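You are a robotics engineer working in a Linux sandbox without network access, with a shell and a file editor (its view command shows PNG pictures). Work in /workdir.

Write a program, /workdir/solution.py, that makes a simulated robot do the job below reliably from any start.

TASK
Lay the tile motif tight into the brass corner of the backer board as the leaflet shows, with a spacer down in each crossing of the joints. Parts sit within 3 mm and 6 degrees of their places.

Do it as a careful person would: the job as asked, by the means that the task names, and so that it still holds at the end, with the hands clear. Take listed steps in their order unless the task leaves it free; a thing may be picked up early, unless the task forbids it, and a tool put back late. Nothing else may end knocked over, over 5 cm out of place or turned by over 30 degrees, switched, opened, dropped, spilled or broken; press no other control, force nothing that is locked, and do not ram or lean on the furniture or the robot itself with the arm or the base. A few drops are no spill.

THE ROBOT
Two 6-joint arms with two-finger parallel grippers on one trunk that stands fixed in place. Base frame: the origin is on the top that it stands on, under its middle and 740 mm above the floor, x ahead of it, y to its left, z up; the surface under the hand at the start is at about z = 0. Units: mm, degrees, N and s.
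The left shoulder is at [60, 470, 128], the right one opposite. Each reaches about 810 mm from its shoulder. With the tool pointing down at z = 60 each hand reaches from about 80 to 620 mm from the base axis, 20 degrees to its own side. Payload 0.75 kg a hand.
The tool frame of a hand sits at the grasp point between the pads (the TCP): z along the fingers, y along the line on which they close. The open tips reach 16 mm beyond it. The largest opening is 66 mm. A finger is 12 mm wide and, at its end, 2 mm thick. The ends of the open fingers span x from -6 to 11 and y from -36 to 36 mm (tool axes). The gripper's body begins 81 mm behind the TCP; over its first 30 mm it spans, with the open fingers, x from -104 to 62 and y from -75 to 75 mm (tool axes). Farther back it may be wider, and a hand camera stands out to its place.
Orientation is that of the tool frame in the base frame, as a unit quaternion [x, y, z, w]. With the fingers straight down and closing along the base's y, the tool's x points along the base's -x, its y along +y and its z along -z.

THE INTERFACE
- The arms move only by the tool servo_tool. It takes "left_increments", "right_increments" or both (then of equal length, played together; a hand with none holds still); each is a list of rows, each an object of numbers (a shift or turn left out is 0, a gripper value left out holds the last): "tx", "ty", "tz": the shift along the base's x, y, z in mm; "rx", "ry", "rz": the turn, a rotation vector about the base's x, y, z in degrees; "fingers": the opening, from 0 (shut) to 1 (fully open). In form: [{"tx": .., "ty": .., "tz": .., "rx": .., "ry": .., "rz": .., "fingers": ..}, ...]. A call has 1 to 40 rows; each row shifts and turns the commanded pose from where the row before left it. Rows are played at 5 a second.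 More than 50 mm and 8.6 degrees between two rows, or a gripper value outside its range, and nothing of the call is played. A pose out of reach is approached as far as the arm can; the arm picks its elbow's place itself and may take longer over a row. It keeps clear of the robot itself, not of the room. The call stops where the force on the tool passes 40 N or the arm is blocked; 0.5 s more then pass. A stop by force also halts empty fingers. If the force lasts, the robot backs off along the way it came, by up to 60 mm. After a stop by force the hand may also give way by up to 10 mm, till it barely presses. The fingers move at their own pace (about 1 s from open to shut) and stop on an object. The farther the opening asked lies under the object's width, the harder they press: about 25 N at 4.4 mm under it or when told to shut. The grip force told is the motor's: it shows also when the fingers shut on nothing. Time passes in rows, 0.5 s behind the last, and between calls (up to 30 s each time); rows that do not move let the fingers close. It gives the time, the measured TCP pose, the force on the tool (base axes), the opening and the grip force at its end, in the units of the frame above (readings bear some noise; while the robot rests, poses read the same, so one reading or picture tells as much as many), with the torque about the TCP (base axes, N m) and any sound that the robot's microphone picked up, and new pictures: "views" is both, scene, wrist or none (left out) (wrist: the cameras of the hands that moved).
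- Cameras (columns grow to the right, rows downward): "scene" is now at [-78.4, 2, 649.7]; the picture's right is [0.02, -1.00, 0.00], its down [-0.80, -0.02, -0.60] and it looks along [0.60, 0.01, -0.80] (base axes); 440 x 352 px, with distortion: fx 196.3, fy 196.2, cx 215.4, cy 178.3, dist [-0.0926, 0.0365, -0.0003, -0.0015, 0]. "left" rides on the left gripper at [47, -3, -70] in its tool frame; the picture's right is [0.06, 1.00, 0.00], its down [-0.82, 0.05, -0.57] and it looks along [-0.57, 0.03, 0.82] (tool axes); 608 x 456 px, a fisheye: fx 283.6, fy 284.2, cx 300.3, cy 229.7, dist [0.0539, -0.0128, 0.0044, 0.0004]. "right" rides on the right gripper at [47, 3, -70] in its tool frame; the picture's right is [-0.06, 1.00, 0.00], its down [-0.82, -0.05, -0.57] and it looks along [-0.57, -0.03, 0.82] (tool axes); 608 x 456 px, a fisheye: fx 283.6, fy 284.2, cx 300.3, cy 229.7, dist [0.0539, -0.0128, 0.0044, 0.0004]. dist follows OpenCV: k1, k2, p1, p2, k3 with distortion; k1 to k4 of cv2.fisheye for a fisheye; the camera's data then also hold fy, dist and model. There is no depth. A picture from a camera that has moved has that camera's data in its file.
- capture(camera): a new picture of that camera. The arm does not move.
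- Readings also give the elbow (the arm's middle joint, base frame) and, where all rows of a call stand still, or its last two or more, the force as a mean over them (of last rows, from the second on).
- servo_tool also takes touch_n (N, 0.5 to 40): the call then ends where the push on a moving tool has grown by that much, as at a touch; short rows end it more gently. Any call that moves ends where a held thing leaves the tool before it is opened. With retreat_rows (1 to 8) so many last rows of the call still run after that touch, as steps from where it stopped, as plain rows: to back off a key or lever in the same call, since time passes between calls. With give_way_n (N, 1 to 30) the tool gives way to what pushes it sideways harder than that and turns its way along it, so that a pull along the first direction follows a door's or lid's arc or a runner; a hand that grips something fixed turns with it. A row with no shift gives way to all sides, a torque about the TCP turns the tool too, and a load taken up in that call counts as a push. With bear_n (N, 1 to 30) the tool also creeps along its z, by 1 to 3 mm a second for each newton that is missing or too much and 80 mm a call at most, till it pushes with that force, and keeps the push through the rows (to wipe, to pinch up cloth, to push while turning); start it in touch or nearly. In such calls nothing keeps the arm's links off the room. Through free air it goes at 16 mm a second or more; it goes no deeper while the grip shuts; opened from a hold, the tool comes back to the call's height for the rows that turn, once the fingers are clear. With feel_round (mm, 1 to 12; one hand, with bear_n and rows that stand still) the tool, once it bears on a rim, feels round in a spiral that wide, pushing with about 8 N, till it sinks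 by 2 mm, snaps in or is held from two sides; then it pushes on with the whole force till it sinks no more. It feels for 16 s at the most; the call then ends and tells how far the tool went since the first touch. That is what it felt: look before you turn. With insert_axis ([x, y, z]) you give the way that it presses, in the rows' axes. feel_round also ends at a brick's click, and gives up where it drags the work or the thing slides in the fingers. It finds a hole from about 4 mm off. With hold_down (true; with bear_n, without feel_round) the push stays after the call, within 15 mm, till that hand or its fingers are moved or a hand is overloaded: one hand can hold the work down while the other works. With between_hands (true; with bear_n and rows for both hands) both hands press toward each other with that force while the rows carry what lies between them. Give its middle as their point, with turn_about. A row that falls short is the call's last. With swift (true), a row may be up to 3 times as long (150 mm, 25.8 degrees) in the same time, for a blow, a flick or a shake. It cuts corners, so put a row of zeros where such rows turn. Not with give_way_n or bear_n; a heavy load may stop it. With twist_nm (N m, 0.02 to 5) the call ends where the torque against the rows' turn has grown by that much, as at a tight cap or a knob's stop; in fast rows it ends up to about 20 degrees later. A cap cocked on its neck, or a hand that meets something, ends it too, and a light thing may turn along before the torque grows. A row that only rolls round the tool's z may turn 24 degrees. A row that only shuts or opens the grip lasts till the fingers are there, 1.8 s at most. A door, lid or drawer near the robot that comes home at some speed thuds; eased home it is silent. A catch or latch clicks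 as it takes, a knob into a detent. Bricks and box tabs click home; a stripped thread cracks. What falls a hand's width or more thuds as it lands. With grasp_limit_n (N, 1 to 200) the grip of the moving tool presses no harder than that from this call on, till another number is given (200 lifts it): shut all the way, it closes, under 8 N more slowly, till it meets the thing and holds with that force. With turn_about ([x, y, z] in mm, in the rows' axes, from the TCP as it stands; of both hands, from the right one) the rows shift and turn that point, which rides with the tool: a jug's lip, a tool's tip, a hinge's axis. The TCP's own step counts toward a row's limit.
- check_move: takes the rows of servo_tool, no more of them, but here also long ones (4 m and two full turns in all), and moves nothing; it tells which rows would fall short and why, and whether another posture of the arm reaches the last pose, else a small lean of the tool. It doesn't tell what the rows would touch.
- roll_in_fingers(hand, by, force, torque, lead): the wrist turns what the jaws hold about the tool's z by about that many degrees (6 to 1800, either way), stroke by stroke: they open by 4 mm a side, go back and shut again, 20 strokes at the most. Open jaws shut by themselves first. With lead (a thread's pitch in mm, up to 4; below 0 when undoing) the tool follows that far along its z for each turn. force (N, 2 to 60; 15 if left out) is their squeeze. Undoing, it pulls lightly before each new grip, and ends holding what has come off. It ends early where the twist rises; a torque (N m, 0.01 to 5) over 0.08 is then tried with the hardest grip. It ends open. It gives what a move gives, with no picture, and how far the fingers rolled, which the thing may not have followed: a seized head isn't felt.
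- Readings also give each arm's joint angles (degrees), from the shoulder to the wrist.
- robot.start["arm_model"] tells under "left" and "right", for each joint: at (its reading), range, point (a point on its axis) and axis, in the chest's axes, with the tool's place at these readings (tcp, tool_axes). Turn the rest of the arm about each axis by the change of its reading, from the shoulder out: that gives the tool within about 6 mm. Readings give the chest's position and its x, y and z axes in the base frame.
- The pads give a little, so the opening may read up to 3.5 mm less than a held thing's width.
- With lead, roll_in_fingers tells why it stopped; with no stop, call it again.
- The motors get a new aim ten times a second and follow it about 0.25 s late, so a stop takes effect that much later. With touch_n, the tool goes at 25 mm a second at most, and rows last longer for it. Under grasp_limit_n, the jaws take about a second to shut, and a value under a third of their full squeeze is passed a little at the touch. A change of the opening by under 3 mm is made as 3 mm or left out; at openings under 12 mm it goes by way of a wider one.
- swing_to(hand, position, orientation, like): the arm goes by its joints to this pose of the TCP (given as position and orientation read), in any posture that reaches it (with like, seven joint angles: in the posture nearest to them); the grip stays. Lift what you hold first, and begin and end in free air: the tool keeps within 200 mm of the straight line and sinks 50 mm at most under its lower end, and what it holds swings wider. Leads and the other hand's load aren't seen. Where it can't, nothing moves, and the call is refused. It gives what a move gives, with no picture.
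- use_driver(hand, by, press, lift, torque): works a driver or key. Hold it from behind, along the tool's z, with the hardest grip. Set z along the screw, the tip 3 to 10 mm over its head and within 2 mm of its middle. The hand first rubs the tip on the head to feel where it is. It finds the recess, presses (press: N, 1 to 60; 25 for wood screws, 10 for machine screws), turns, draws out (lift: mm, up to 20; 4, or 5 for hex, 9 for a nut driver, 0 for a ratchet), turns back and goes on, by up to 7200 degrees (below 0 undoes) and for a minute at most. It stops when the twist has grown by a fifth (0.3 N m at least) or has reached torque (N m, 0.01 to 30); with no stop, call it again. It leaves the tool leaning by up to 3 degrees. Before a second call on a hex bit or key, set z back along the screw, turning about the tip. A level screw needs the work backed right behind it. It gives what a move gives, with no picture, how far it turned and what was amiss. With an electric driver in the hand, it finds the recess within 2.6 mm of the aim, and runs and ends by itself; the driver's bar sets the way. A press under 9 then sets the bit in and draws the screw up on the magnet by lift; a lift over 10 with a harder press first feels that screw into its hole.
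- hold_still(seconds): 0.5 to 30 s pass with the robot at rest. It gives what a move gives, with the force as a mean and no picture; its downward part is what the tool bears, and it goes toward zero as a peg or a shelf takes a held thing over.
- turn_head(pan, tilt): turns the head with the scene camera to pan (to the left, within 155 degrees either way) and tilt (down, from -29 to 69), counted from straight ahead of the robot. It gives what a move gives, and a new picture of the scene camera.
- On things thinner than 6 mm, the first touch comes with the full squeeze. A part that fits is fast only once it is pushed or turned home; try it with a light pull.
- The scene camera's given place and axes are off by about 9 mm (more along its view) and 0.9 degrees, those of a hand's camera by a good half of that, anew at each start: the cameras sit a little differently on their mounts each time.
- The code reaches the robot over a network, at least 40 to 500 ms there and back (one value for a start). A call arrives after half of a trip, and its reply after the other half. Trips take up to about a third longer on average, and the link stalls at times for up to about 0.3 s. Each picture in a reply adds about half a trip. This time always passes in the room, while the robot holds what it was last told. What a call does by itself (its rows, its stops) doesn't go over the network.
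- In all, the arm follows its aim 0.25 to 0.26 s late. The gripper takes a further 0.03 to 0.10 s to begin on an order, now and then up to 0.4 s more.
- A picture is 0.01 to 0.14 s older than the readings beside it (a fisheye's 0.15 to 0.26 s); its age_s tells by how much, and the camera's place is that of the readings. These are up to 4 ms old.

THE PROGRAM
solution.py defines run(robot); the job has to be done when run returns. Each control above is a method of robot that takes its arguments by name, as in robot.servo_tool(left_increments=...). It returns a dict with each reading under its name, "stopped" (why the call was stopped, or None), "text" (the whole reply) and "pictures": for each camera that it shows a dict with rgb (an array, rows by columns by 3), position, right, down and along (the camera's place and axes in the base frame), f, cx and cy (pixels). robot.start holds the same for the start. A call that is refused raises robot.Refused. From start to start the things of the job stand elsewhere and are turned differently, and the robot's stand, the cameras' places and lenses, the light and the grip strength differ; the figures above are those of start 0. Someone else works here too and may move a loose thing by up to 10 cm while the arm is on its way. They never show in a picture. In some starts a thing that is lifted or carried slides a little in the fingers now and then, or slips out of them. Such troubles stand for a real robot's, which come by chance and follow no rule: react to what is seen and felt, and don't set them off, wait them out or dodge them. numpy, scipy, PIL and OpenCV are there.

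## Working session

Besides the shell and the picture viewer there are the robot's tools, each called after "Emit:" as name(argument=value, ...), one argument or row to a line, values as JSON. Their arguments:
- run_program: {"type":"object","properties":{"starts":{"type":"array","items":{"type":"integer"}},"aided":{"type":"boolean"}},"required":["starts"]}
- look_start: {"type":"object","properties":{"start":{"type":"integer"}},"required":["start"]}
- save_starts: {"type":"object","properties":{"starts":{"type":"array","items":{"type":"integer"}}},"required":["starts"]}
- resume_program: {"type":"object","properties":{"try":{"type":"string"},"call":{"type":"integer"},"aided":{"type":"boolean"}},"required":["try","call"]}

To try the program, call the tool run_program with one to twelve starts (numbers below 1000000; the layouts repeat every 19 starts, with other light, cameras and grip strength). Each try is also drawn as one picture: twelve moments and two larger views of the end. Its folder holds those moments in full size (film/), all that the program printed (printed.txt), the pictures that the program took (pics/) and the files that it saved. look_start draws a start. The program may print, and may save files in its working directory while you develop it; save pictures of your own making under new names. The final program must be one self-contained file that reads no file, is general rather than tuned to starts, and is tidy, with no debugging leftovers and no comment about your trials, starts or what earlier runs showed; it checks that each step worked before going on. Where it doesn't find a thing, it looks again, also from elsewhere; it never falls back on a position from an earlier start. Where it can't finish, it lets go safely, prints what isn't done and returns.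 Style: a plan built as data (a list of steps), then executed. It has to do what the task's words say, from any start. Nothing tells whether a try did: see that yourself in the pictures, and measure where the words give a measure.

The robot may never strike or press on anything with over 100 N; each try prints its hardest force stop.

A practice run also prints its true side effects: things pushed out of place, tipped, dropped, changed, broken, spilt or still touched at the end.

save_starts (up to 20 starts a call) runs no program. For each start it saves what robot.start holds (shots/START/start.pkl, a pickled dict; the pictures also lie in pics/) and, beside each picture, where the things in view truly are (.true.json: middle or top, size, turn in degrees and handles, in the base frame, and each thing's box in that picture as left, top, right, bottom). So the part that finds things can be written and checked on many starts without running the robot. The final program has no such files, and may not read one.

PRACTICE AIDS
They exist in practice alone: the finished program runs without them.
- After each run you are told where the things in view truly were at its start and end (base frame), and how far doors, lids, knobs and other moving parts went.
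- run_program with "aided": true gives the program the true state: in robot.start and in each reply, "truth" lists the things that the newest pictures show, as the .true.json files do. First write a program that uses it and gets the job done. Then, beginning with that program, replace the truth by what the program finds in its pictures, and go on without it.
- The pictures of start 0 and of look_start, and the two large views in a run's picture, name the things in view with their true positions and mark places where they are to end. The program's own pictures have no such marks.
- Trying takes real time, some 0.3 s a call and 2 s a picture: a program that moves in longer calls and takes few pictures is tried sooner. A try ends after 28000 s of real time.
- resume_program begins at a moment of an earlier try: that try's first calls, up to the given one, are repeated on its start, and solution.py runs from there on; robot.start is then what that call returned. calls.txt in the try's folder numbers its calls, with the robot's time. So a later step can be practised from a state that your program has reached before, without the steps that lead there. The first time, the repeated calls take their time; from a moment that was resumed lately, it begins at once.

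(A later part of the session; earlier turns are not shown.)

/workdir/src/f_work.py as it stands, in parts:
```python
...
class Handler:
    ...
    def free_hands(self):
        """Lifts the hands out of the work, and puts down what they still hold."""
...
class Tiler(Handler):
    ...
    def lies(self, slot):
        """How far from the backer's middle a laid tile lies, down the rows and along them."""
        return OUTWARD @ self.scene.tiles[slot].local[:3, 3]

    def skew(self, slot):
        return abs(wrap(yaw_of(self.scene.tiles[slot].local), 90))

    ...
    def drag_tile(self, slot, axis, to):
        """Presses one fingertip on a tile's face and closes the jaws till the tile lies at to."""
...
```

```bash
cd /workdir && cat dev/harness.py dev/build.py dev/mock.py dev/exp11.py; cat dev/lg.py
```

```text
# ---- dev harness
import pickle, traceback, functools
LOG = []; STACK = []
def _strip(r):
    r = dict(r)
    if r.get("pictures"):
        r["pictures"] = {k: {a: b for a, b in p.items() if a != "rgb"} for k, p in r["pictures"].items()}
    return r
class Spy:
    def __init__(s, robot):
        s.robot = robot; s.start = robot.start; s.Refused = robot.Refused; s.n = 0
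    def __getattr__(s, name):
        def call(**kw):
            r = getattr(s.robot, name)(**kw); s.n += 1
            LOG.append(dict(what="call", n=s.n, name=name, kw=kw, r=_strip(r), stack=list(STACK)))
            return r
        return call
def _state(sc):
    return dict(clutter=sc.clutter and (sc.clutter.depths, sc.clutter.places), slots={id(t): t.slot for t in sc.things}, boards=[b.pose for b in sc.boards], shares=[(b.seen, b.expected) for b in sc.fixtures],
                things=[(id(t), t.kind, t.pose, "loose" if t.parent is None else "backer" if t.parent is sc.backer else t.parent.side, t.seen, t.expected, t.match) for t in sc.things],
                arms={a.side: dict(pose=a.pose, camera=a.camera, opening=a.opening, offsets=a.offsets.copy(), gain=a.gain, push_error=a.push_error, q=a.q, parked=a.parked, held_width=a.held_width) for a in sc.arms})
import io
class _P(pickle.Pickler):
    def persistent_id(s, o):
        if isinstance(o, type) and o.__name__ in ("Tiler", "Scene", "Arm", "Servo", "Linkage", "Clutter", "Board", "Rails", "Tile", "Spacer"): return o.__name__
        if o is SPY: return "robot"
        if isinstance(o, np.ndarray) and o.size > 5000: return "big%d" % o.ndim
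def _freeze(sc):
    b = io.BytesIO(); _P(b, 4).dump(sc); return b.getvalue()
def _trace(cls, name, snap=False):
    f = getattr(cls, name)
    @functools.wraps(f)
    def g(self, *a, **k):
        STACK.append(name + "".join(" %s" % (x,) for x in a if isinstance(x, (tuple, int, np.integer))))
        if name == "look": LOG.append(dict(what="before", n=SPY.n + (a[0].picture is None), side=a[0].side, scene=_freeze(self)))
        try:
            return f(self, *a, **k)
        except Exception as e:
            if not getattr(e, "logged", 0):
                if not isinstance(e, Trouble):
                    e = Trouble("BUG " + traceback.format_exc()[-500:])
                e.logged = 1; LOG.append(dict(what="trouble", n=SPY.n, text=str(e), stack=list(STACK)))
            raise e
        finally:
            if snap:
                LOG.append(dict(what=name, n=SPY.n, stack=list(STACK), side=a[0].side if name == "look" else None, state=_state(getattr(self, "scene", self))))
            STACK.pop()
    setattr(cls, name, g)
for _n in ("look", "locate", "update", "find_boards"): _trace(Scene, _n, True)
for _c in (Handler, Tiler):
  for _n in [n for n in vars(_c) if not n.startswith("_") and n not in ("cost", "wanted", "lies", "landing", "seat", "seatings", "check_hold", "skew", "bring") and callable(vars(_c)[n]) and not isinstance(vars(_c)[n], staticmethod)]:
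    _trace(_c, _n, _n in ("lay_tile", "set_spacer", "close_up", "is_down", "inspect"))
PLAN = [(a, getattr(Tiler, b.__name__, b), c) for a, b, c in PLAN]
_run = run
def run(robot):
    global SPY
    SPY = Spy(robot)
    try:
        _run(SPY)
    except Exception:
        print(traceback.format_exc()[-700:])
    pickle.dump(dict(start=_strip(robot.start), log=LOG), open("log.pkl", "wb"))
import sys,glob
src=''.join(open(f).read() for f in sorted(glob.glob('/workdir/src/[a-z]_*.py')))
for extra in sys.argv[1:]: src+=open('/workdir/dev/'+extra+'.py').read()
compile(src,'solution.py','exec');open('/workdir/solution.py','w').write(src);print(src.count('\n'),'lines')
exec(open('/workdir/dev/dbg.py').read())
import time,traceback
class Fake:
    class Refused(Exception): pass
    def __init__(s,n):
        s.start=start_of(n);s.n=n;s.state={k:v for k,v in s.start.items() if k.startswith(('left_','right_'))};s.t=0;s.pics=0;s.calls=0
        s.sv={d:Servo(Linkage(s.start,d)) for d in('left','right')};s.cmd={d:reading(s.start,d) for d in s.sv};s.rng=np.random.default_rng(n)
    def capture(s,camera): return s.start
    def servo_tool(s,views=None,swift=False,**kw):
        (k,rows),=kw.items();d=k.split('_')[0];assert 1<=len(rows)<=40,len(rows);s.calls+=1;s.t+=len(rows)*.2+.8;s.pics+=bool(views)
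        q=np.array(s.state[d+'_joint angles'])[JOINTS];sv=s.sv[d]
        for r in rows:
            st=np.array([r[a] for a in('tx','ty','tz','rx','ry','rz')]);m=3 if swift else 1
            assert np.linalg.norm(st[:3])<50*m and np.linalg.norm(st[3:])<8.6*m,st
            s.cmd[d]=stepped(s.cmd[d],st);aim=sv.aim(s.cmd[d])
            q=np.clip(q,aim-sv.lag(q,np.ones(6)),aim-sv.lag(q,-np.ones(6)))
            q=np.clip(q,aim-sv.lag(q,np.ones(6)),aim-sv.lag(q,-np.ones(6)))
            if 'fingers' in r:
                o=r['fingers']*66;s.state[d+'_grip_force']=0
                if o==0: o=s.width-1;s.state[d+'_grip_force']=25
                s.state[d+'_opening']=o
        T=sv.linkage.tool(q);J=np.zeros(7);J[JOINTS]=q
        s.state.update({d+'_position':T[:3,3],d+'_orientation':Rotation.from_matrix(T[:3,:3]).as_quat(),d+'_joint angles':J})
        return dict(s.state,stopped=None,text='')
def setup(n,move=(0,0)):
    rb=Fake(n);w=Tiler(rb);sc=w.scene;T=truth_of(n);sc.find_boards(rb.start['pictures']['scene'])
    for b,nm in zip(sc.boards,('backer board','tile parts board','spacer parts board')):
        t=[t for t in T if t['name']==nm]
        if t:b.pose=flat(*t[0]['centre'][:2],0,t[0]['yaw'])
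    if n==9: sc.boards[1].pose=flat(300,297,0,-90)
    sc.backer.pose=shifted(sc.backer.pose,(*move,0))
    X=np.arange(68)[:,None]*5+300.;Y=np.arange(240)[None]*5-600.;sb=sc.boards[2].position;tb=sc.boards[1].position;fx=527 if max(sb[0],tb[0])>312 else 477;cy={4:-91,13:59,18:59}.get(n,9 if tb[1]>275 else -41)
    sc.clutter.depths=np.minimum(X-fx,np.where(Y<cy-150,Y-(cy-150),999));sc.clutter.places=np.array([b.position[:2] for b in sc.boards])
    plain=sorted([t for t in T if t['name']=='plain tile'],key=lambda t:t['centre'][1]);kinds=['teal','blue']+list(rb.rng.permutation(['teal','blue','yellow']))
    for t in T:
        c=np.array(t['centre'])
        if t['name'].endswith(' tile'):
            R=rot_z(t['yaw'])
            if t['tilt']:
                b=sc.boards[1];l=apply(inv(b.pose),c)[:2];ax=np.argmax(abs(l)-b.corners[2]);o=yaw_of(b.pose)+90*ax+180*(l[ax]<0);R=rot_z(o)@rot_y(t['tilt'])@rot_z(t['yaw']-o)
            sc.things.append(Tile(pose(c+5*R[:,2],R),'corner' if 'corner' in t['name'] else kinds[plain.index(t)]))
        if t['name']=='tile spacer':
            R=rot_z(rb.rng.uniform(0,360))@rot_y(t['tilt'])@rot_z(45*(t['tilt']==44));sc.things.append(Spacer(pose(c-5*R[:,2],R)))
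    while not w.all_known():
        ks=[t.kind for t in sc.things]
        for k,m in(('corner',4),('teal',2),('blue',2),('yellow',1),('spacer',4)):
            if ks.count(k)<m:
                p=apply(sc.boards[2 if k=='spacer' else 1].pose,(*rb.rng.uniform(-90,90,2),0))
                if all(t.distance(p+UP*20)>45 for t in sc.things): sc.things.append(Spacer(pose(p+UP*24)) if k=='spacer' else Tile(pose(p+UP*22),k))
    def look(arm):
        if arm.held: arm.held.match=1
        for t in sc.things:t.seen=t.expected=50
        return 1
    def locate(v,t):
        if t.kind=='spacer' and 20<tilt_of(t.pose)<70: t.pose=resting(t.vertices,rot_z(np.arctan2(t.pose[1,2],t.pose[0,2])/RAD)@rot_y(54.5),*t.position[:2],sc.support(t.position))
        elif t.kind=='spacer' and 70<tilt_of(t.pose)<150: t.pose=resting(t.vertices,rot_z(np.arctan2(t.pose[1,2],t.pose[0,2])/RAD)@rot_y(116),*t.position[:2],sc.support(t.position))
        elif t.kind!='spacer' and tilt_of(t.pose)<9: t.pose=flat(*t.position[:2],sc.support(t.position-UP*0)+10 if sc.backer.within(t.position)<0 else 36,yaw_of(t.pose))
        return True
    sc.look=look;sc.locate=locate;sc.update=lambda v:None;w.is_down=lambda *a:True;sc.find_boards=lambda p:None
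    co=w.close_on
    def close_on(arm,thing,grip,width):
        rb.width=width;rb.notes.append('%s%s%d'%(arm.side[0],thing.kind[0],tilt_of(thing.pose)));co(arm,thing,grip,width)
    rb.notes=[];w.close_on=close_on
    return rb,w
if __name__=='__main__':
  for a in sys.argv[1:]:
    n,*mv=map(int,a.split(','));rb,w=setup(n,mv or (0,0));t0=time.time()
    for step in PLAN:
        try: step[1](w,*step[2])
        except Trouble as e: print('  ',step[0],e);break
    print(a,'sim %.0f s, %d calls, %d pics, cpu %.0f'%(rb.t,rb.calls,rb.pics,time.time()-t0),' '.join(rb.notes))


# ---- experiment: where the hand meets the robot's body
import pickle
def run(robot):
    rng = np.random.default_rng(int(abs(robot.start["left_position"][0] * 1000 + robot.start["right_position"][1] * 77)))
    out = []
    arms = [Arm(robot, s) for s in ("left", "right")]
    for arm in arms:
        arm.move(pose((270, -440 * arm.linkage.sign, 200), pointing_down(0)), step=36)
    for arm in arms:
        s = -arm.linkage.sign
        arm.move(pose((240, 300 * s, 150), pointing_down(0)), step=36)
        k = 0
        while k < 260:
            f = pose((rng.uniform(100, 300), s * rng.uniform(150, 520), rng.choice([rng.uniform(20, 80), rng.uniform(80, 200)], p=[.7, .3])), pointing_down(rng.uniform(0, 360), rng.uniform(-45, 45)) @ rot_x(rng.uniform(-15, 15)))
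            q = arm.linkage.solve(f)
            if arm.linkage.room(q).min() < 0 or q[2] < 128: continue
            k += 1
            q0 = arm.linkage.solve(arm.command)
            mids = [arm.command] + [arm.linkage.tool(np.r_[q0[:3] + (q[:3] - q0[:3]) * a, q0[3:] + (q[3:] - q0[3:]) * b]) for a, b in ((0, .33), (0, .66), (0, 1), (.5, 1), (.8, 1), (1, 1))]
            rows = [dict(zip(("tx", "ty", "tz", "rx", "ry", "rz"), map(float, step_between(a, b)))) for a, b in zip(mids, mids[1:])]
            try:
                r = robot.check_move(**{arm.side + "_increments": rows})
                out.append((arm.side, mids, r["text"]))
            except robot.Refused as e:
                out.append((arm.side, mids, "REFUSED " + str(e)))
        arm.move(pose((270, -440 * arm.linkage.sign, 200), pointing_down(0)), step=36)
    pickle.dump(out, open("log.pkl", "wb"))
exec(open('/workdir/dev/dbg.py').read())
import os
class Run:
    def __init__(s,name):
        s.dir=glob.glob('/workdir/runs/'+name.replace(':','_start'))[0];D=pickle.load(open(s.dir+'/log.pkl','rb'));s.start=D['start'];s.log=D['log']
        s.calls={l['n']:l for l in s.log if l['what']=='call'};s.states={}
        for l in s.log:
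            if 'state' in l: s.states.setdefault(l['n'],[]).append(l)
        s.files=dict(zip([n for n,l in s.calls.items() if l['r'].get('pictures')],sorted(f for f in glob.glob(s.dir+'/pics/*.png') if '/000_' not in f)))
    def picture(s,n,side):
        p=dict((s.calls[n]['r'] if n else s.start)['pictures'][side]);p['rgb']=cv2.imread(s.files[n] if n else f'{s.dir}/pics/000_{side}.png')[...,::-1];return p
    def scene(s,n,which=-1):
        st=s.states[n][which]['state'];side=[l['side'] for l in s.states[n] if l['side']][0];a=st['arms'][side]
        v=View(s.picture(n,side),a['gain']);v.pose=a['pose']@a['camera'];Fingers(a['pose'],a['opening']).mask(v)
        B=[Board(st['boards'][0],110,110,26,'grey'),Board(st['boards'][1],115,140,12,'wood'),Board(st['boards'][2],115,140,24,'wood')]
        B.append(Rails(B[0].pose,B[0]));T=[]
        for i,k,P,par,*_ in st['things']:
            t=Spacer(P) if k=='spacer' else Tile(P,k);t.where=par;T.append(t)
        return v,B,T,a
    def image(s,n,z=1,crop=None,raw=False,which=-1):
        v,B,T,a=s.scene(n,which);im=cv2.resize(np.clip(v.rgb,0,255).astype('uint8'),None,fx=z,fy=z,interpolation=cv2.INTER_CUBIC)
        held=[t for t in T if t.where in('left','right')]
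        for b in ([] if raw else held+B+[t for t in T if t not in held]):
            P,uv,nr,c,nm=edge_samples(v,b,[] if b in held else [x for x in B+T if x not in held])
            if b in held: b.mask(v,4) if 0 else None
            o,w=match_edges(v,uv,nr,c,2)
            for p,oo,ww in zip(uv,o,w): cv2.circle(im,tuple((((p+.5)*z-.5)*16).astype(int)),13,(0,255,0) if ww>.3 and abs(oo)<1.2 else (255,0,255),-1,cv2.LINE_AA,4)
            if b in held: b.mask(v,4)
        if crop:
            c=(v.project(apply(a['pose'],TIP))*z).astype(int);h=int(crop*z);im=cv2.copyMakeBorder(im,h,h,h,h,0)[c[1]+h//4:c[1]+2*h-h//4,c[0]:c[0]+2*h]
        im=im[::-1,::-1].copy();cv2.putText(im,'%s %d %s'%(s.dir.split('/')[-1],n,'>'.join(x.split()[0] for x in s.calls[n]['stack'][-3:])),(3,14),0,.45,(255,255,0),1);return im
    def thaw(s,n):
        "the scene as it was just before the look at call n: (scene, arm)"
        import io
        l=[l for l in s.log if l['what']=='before' and l['n']==n][0];run=s
        class U(pickle.Unpickler):
            def persistent_load(u,x): return None if x in('robot','big3') else run.states[n][0]['state']['clutter'][0] if x=='big2' else globals()[x]
        sc=U(io.BytesIO(l['scene'])).load();arm=sc.arms[l['side']=='right'];arm.take(dict(s.calls[n]['r'],pictures={arm.side:s.picture(n,arm.side)}));return sc,arm
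    def trace(s,a,b):
        for l in s.log:
            if not a<=l['n']<=b: continue
            if l['what']=='trouble': print('   !!',l['text'])
            if l['what']=='call' and l['name']=='servo_tool':
                d=[k for k in l['kw'] if 'incr' in k][0].split('_')[0];r=l['r'];x=''
                if l['n'] in s.states:
                    st=s.states[l['n']][-1]['state'];Bi=inv(st['boards'][0]);x='tip'+fmt(apply(Bi@st['arms'][d]['pose'],TIP))+' B%d/%d'%tuple(np.add(st['shares'][0],st['shares'][3]))
                    tip=apply(st['arms'][d]['pose'],TIP);T=sorted(st['things'],key=lambda t:(t[3]!=d,np.linalg.norm(t[2][:3,3]-tip)))[:1]
                    for i,k,P,par,se,ex,m in T:
                        Q=Bi@P;x+=' %s/%s%s y%.1f t%.1f %d/%d'%(k[:2],par[0],fmt(Q[:3,3]),wrap(yaw_of(Q),90),tilt_of(Q),se,ex)+(' m%.2f'%m if k=='spacer' else '')
                print(l['n'],d[0],'>'.join(y.split()[0][:9] for y in l['stack'][-1:]),'r%d'%len(l['kw'][d+'_increments']),'o%.1f'%r[d+'_opening'],'g%.0f'%r[d+'_grip_force'],'F%s'%fmt(r[d+'_wrist_force'],0),x)
    def troubles(s):
        return [(l['n'],'>'.join(l['stack']),l['text']) for l in s.log if l['what']=='trouble']
def fmt(v,d=1): return '('+' '.join('%.*f'%(d,x) for x in v)+')'
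if __name__=='__main__':
    cmd,*A=sys.argv[1:]
    if cmd=='tr': Run(A[0]).trace(int(A[1]),int(A[2]))
    if cmd=='tb':
        for d in sorted(glob.glob('/workdir/runs/%s_start*'%A[0])):
            for t in Run(d.split('/')[-1]).troubles(): print(d.split('start')[1],*t)
    if cmd in('im','crop','raw','rawcrop'):
        ims=[]
        for a in A:
            run,ns=a.split('@');R=Run(run)
            ims+=[R.image(int(n),*((2,100) if 'crop' in cmd else (1,None)),raw='raw' in cmd) for n in ns.split(',')]
        show('a',tile_up(ims,min(len(ims),3 if 'crop' in cmd else 2)))
```

```bash
cd /workdir && sed -i 's/"check_hold", "skew", "bring")/"check_hold", "skew", "bring", "corners", "spacers_by")/' dev/harness.py && python3 dev/build.py && (timeout 550 python3 dev/mock.py 9 11 0 2>&1 | tail -20)
```

```text
2221 lines
9 sim 647 s, 328 calls, 207 pics, cpu 12 lc0 lt0 rc0 lb17 ly0 rb0 lc0 rt0 lc0 rs54 rs0 rs116 rs54 rs54 rs19
11 sim 620 s, 316 calls, 198 pics, cpu 11 lc18 lt0 rc0 lb0 ly18 rb0 lc0 rt0 lc0 rs0 rs0 rs0 rs116 rs54
0 sim 594 s, 304 calls, 190 pics, cpu 9 rc0 rt0 lc29 rb0 ly0 lb0 lc0 lt0 lc0 rs0 rs0 rs54 rs54
```

```bash
cd /workdir && cat > dev/exp12.py <<'EOF'


# ---- experiment: dragging by the face
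def _drags(w):
    for slot, axis, by in (((0, 1), 1, 3), ((0, 1), 0, 3), ((0, 0), 0, 2.5), ((0, 1), 1, -2.5), ((0, 0), 0, -2.0), ((0, 0), 1, 2.0)):
        a = [w.lies(s).round(1) for s in ((0, 0), (0, 1))]
        try:
            w.drag_tile(slot, axis, w.lies(slot)[axis] + by)
        except Trouble as e:
            print(e); w.free_hands()
        print(slot, axis, by, *[(w.lies(s) - b).round(1) for s, b in zip(((0, 0), (0, 1)), a)], round(w.skew(slot), 1))
PLAN = PLAN[:5] + [("drags", _drags, ()), PLAN[-1]]
EOF
python3 dev/build.py harness exp12
```

```text
2297 lines
```

Emit:
run_program(
  starts=[2,3,14],
  aided=true,
)

```text
start 2: the program ran to its end; ended at 228 s after 103 calls; force stops 0; side effects: none; picture: runs/012_start2/film.png
truly, at the start (base frame, mm): backer board middle [340.0, -15.0, 18.0], turned -90.0 degrees; corner tile middle [440.0, 200.0, 17.0], turned -90.0 degrees; plain tile middle [457.0, 275.0, 17.0], turned 123.0 degrees; corner tile middle [262.0, 371.0, 14.0], turned -43.0 degrees; plain tile middle [319.0, 168.0, 17.0], turned -132.0 degrees; plain tile middle [248.0, 268.0, 17.0], turned 150.0 degrees; plain tile middle [218.0, -266.0, 29.0], turned -72.0 degrees; corner tile middle [220.0, 143.0, 17.0], turned -51.0 degrees; plain tile middle [266.0, -418.0, 29.0], turned -72.0 degrees; corner tile middle [242.0, -342.0, 29.0], turned 18.0 degrees; tile spacer middle [324.0, -263.0, 29.0], turned -72.0 degrees; tile spacer middle [355.0, -359.0, 29.0], turned -72.0 degrees; tile spacer middle [401.0, -239.0, 29.0], turned -72.0 degrees; tile spacer middle [472.0, -424.0, 13.0], turned -50.0 degrees; spacer parts board middle [309.0, -321.0, 12.0], turned -72.0 degrees; tile parts board middle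 [350.0, 245.0, 6.0], turned -90.0 degrees
truly, at the end (base frame, mm): backer board middle [340.0, -15.0, 18.0], turned -90.0 degrees; corner tile middle [392.0, 36.0, 31.0], turned -90.0 degrees; plain tile middle [457.0, 275.0, 17.0], turned 123.0 degrees; corner tile middle [262.0, 371.0, 14.0], turned -43.0 degrees; plain tile middle [319.0, 168.0, 17.0], turned -132.0 degrees; plain tile middle [248.0, 268.0, 17.0], turned 150.0 degrees; plain tile middle [218.0, -266.0, 29.0], turned -72.0 degrees; corner tile middle [220.0, 143.0, 17.0], turned -51.0 degrees; plain tile middle [391.0, -14.0, 31.0], turned 180.0 degrees; corner tile middle [242.0, -342.0, 29.0], turned 18.0 degrees; tile spacer middle [324.0, -263.0, 29.0], turned -72.0 degrees; tile spacer middle [355.0, -359.0, 29.0], turned -72.0 degrees; tile spacer middle [401.0, -239.0, 29.0], turned -72.0 degrees; tile spacer middle [472.0, -424.0, 13.0], turned -50.0 degrees; spacer parts board middle [309.0, -321.0, 12.0], turned -72.0 degrees; tile parts board middle [350.0, 245.0, 6.0], turned -90.0 degrees
truly, parts that move: cabinet jack release button slides from 0 (shut) to 3 (open) mm: -0 at the start, -0 to -0 on the way, -0 at the end
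(0, 1) 1 3 [-0.6 -0.1] [0.1 1.8] 0.1
(0, 1) 0 3 [ 0.2 -0.2] [ 2.6 -0.5] 0.1
(0, 0) 0 2.5 [1.8 1. ] [0.3 0.5] 0.4
(0, 1) 1 -2.5 [ 0.7 -0.7] [-1.4 -2.6] 0.2
(0, 0) 0 -2.0 [-0.5 -0.2] [0.5 0.2] 0.1
(0, 0) 1 2.0 [-0.8  2.7] [-0.2 -0.6] 0.2
The motif is laid and its spacers are set.

start 3: the program ran to its end; ended at 244 s after 104 calls; force stops 0; side effects: none; picture: runs/012_start3/film.png
truly, at the start (base frame, mm): backer board middle [306.0, 43.0, 18.0], turned -95.0 degrees; corner tile middle [384.0, 272.0, 17.0], turned 21.0 degrees; plain tile middle [389.0, 420.0, 14.0], turned 177.0 degrees; corner tile middle [295.0, 385.0, 17.0], turned 101.0 degrees; plain tile middle [228.0, 233.0, 17.0], turned -102.0 degrees; plain tile middle [153.0, 268.0, 15.0], turned -170.0 degrees; plain tile middle [217.0, -146.0, 29.0], turned -88.0 degrees; corner tile middle [375.0, 347.0, 17.0], turned 2.0 degrees; plain tile middle [222.0, -305.0, 29.0], turned -88.0 degrees; corner tile middle [219.0, -226.0, 29.0], turned 2.0 degrees; tile spacer middle [320.0, -172.0, 29.0], turned -88.0 degrees; tile spacer middle [323.0, -272.0, 29.0], turned -88.0 degrees; tile spacer middle [400.0, -170.0, 29.0], turned -88.0 degrees; tile spacer middle [403.0, -270.0, 29.0], turned -88.0 degrees; spacer parts board middle [289.0, -223.0, 12.0], turned -88.0 degrees; tile parts board middle [300.0, 295.0, 6.0], turned -90.0 degrees
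truly, at the end (base frame, mm): backer board middle [306.0, 43.0, 18.0], turned -95.0 degrees; corner tile middle [384.0, 272.0, 17.0], turned 21.0 degrees; plain tile middle [355.0, 39.0, 31.0], turned 85.0 degrees; corner tile middle [295.0, 385.0, 17.0], turned 101.0 degrees; plain tile middle [228.0, 233.0, 17.0], turned -102.0 degrees; plain tile middle [153.0, 268.0, 15.0], turned -170.0 degrees; plain tile middle [217.0, -146.0, 29.0], turned -88.0 degrees; corner tile middle [363.0, 89.0, 31.0], turned -95.0 degrees; plain tile middle [222.0, -305.0, 29.0], turned -88.0 degrees; corner tile middle [219.0, -226.0, 29.0], turned 2.0 degrees; tile spacer middle [320.0, -172.0, 29.0], turned -88.0 degrees; tile spacer middle [323.0, -272.0, 29.0], turned -88.0 degrees; tile spacer middle [400.0, -170.0, 29.0], turned -88.0 degrees; tile spacer middle [403.0, -270.0, 29.0], turned -88.0 degrees; tile parts board middle [300.0, 295.0, 6.0], turned -90.0 degrees; spacer parts board middle [289.0, -223.0, 12.0], turned -88.0 degrees
(0, 1) 1 3 [-0.3  0.2] [-0.   2.9] 0.0
(0, 1) 0 3 [ 0. -0.] [ 3.3 -0. ] 0.2
(0, 0) 0 2.5 [2.3 0.1] [0.1 0.2] 0.2
(0, 1) 1 -2.5 [0.3 0.2] [-0.3 -2.9] 0.2
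(0, 0) 0 -2.0 [-2.3  0.5] [ 0.4 -0.1] 0.3
(0, 0) 1 2.0 [0.1 1.7] [-0.4 -0.9] 0.3
The motif is laid and its spacers are set.

start 14: the program ran to its end; ended at 199 s after 91 calls; force stops 0; side effects: none; picture: runs/012_start14/film.png
truly, at the start (base frame, mm): backer board middle [340.0, -15.0, 18.0], turned -90.0 degrees; corner tile middle [422.0, 142.0, 17.0], turned -37.0 degrees; plain tile middle [421.0, 273.0, 17.0], turned 8.0 degrees; corner tile middle [286.0, 370.0, 14.0], turned -88.0 degrees; plain tile middle [377.0, 365.0, 16.0], turned -58.0 degrees; plain tile middle [199.0, 338.0, 13.0], turned 91.0 degrees; plain tile middle [280.0, -195.0, 29.0], turned -90.0 degrees; corner tile middle [277.0, 263.0, 17.0], turned 66.0 degrees; plain tile middle [280.0, -355.0, 29.0], turned -90.0 degrees; corner tile middle [280.0, -275.0, 29.0], turned 0.0 degrees; tile spacer middle [382.0, -225.0, 29.0], turned -90.0 degrees; tile spacer middle [382.0, -325.0, 29.0], turned -90.0 degrees; tile spacer middle [462.0, -225.0, 29.0], turned -90.0 degrees; tile spacer middle [470.0, -405.0, 12.0], turned -39.0 degrees; spacer parts board middle [350.0, -275.0, 12.0], turned -90.0 degrees; tile parts board middle [350.0, 245.0, 6.0], turned -90.0 degrees
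truly, at the end (base frame, mm): backer board middle [340.0, -15.0, 18.0], turned -90.0 degrees; corner tile middle [422.0, 142.0, 17.0], turned -37.0 degrees; plain tile middle [421.0, 273.0, 17.0], turned 8.0 degrees; corner tile middle [286.0, 370.0, 14.0], turned -88.0 degrees; plain tile middle [377.0, 365.0, 16.0], turned -58.0 degrees; plain tile middle [199.0, 338.0, 13.0], turned 91.0 degrees; plain tile middle [280.0, -195.0, 29.0], turned -90.0 degrees; corner tile middle [393.0, 35.0, 31.0], turned -90.0 degrees; plain tile middle [388.0, -16.0, 31.0], turned 0.0 degrees; corner tile middle [280.0, -275.0, 29.0], turned 0.0 degrees; tile spacer middle [382.0, -225.0, 29.0], turned -90.0 degrees; tile spacer middle [382.0, -325.0, 29.0], turned -90.0 degrees; tile spacer middle [462.0, -225.0, 29.0], turned -90.0 degrees; tile spacer middle [470.0, -405.0, 12.0], turned -39.0 degrees; spacer parts board middle [350.0, -275.0, 12.0], turned -90.0 degrees; tile parts board middle [350.0, 245.0, 6.0], turned -90.0 degrees
truly, parts that move: cabinet jack release button slides from 0 (shut) to 3 (open) mm: -0 at the start, -0 to -0 on the way, -0 at the end
(0, 1) 1 3 [-0.4  0.4] [0.4 2.9] 1.0
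(0, 1) 0 3 [0.2 0.1] [ 4.8 -0.4] 0.5
(0, 0) 0 2.5 [1.8 0.6] [-0.1  0.4] 0.4
(0, 1) 1 -2.5 [ 0.3 -0.1] [-0.4 -2.5] 0.1
(0, 0) 0 -2.0 [-2.   0.1] [ 0.2 -0.3] 0.0
(0, 0) 1 2.0 [-0.1  2.9] [0.  0.1] 0.2
The motif is laid and its spacers are set.
```

```bash
cd /workdir && rm -rf old/src_013 && cp -r src old/src_013 && python3 dev/build.py harness
```

```text
2285 lines
```

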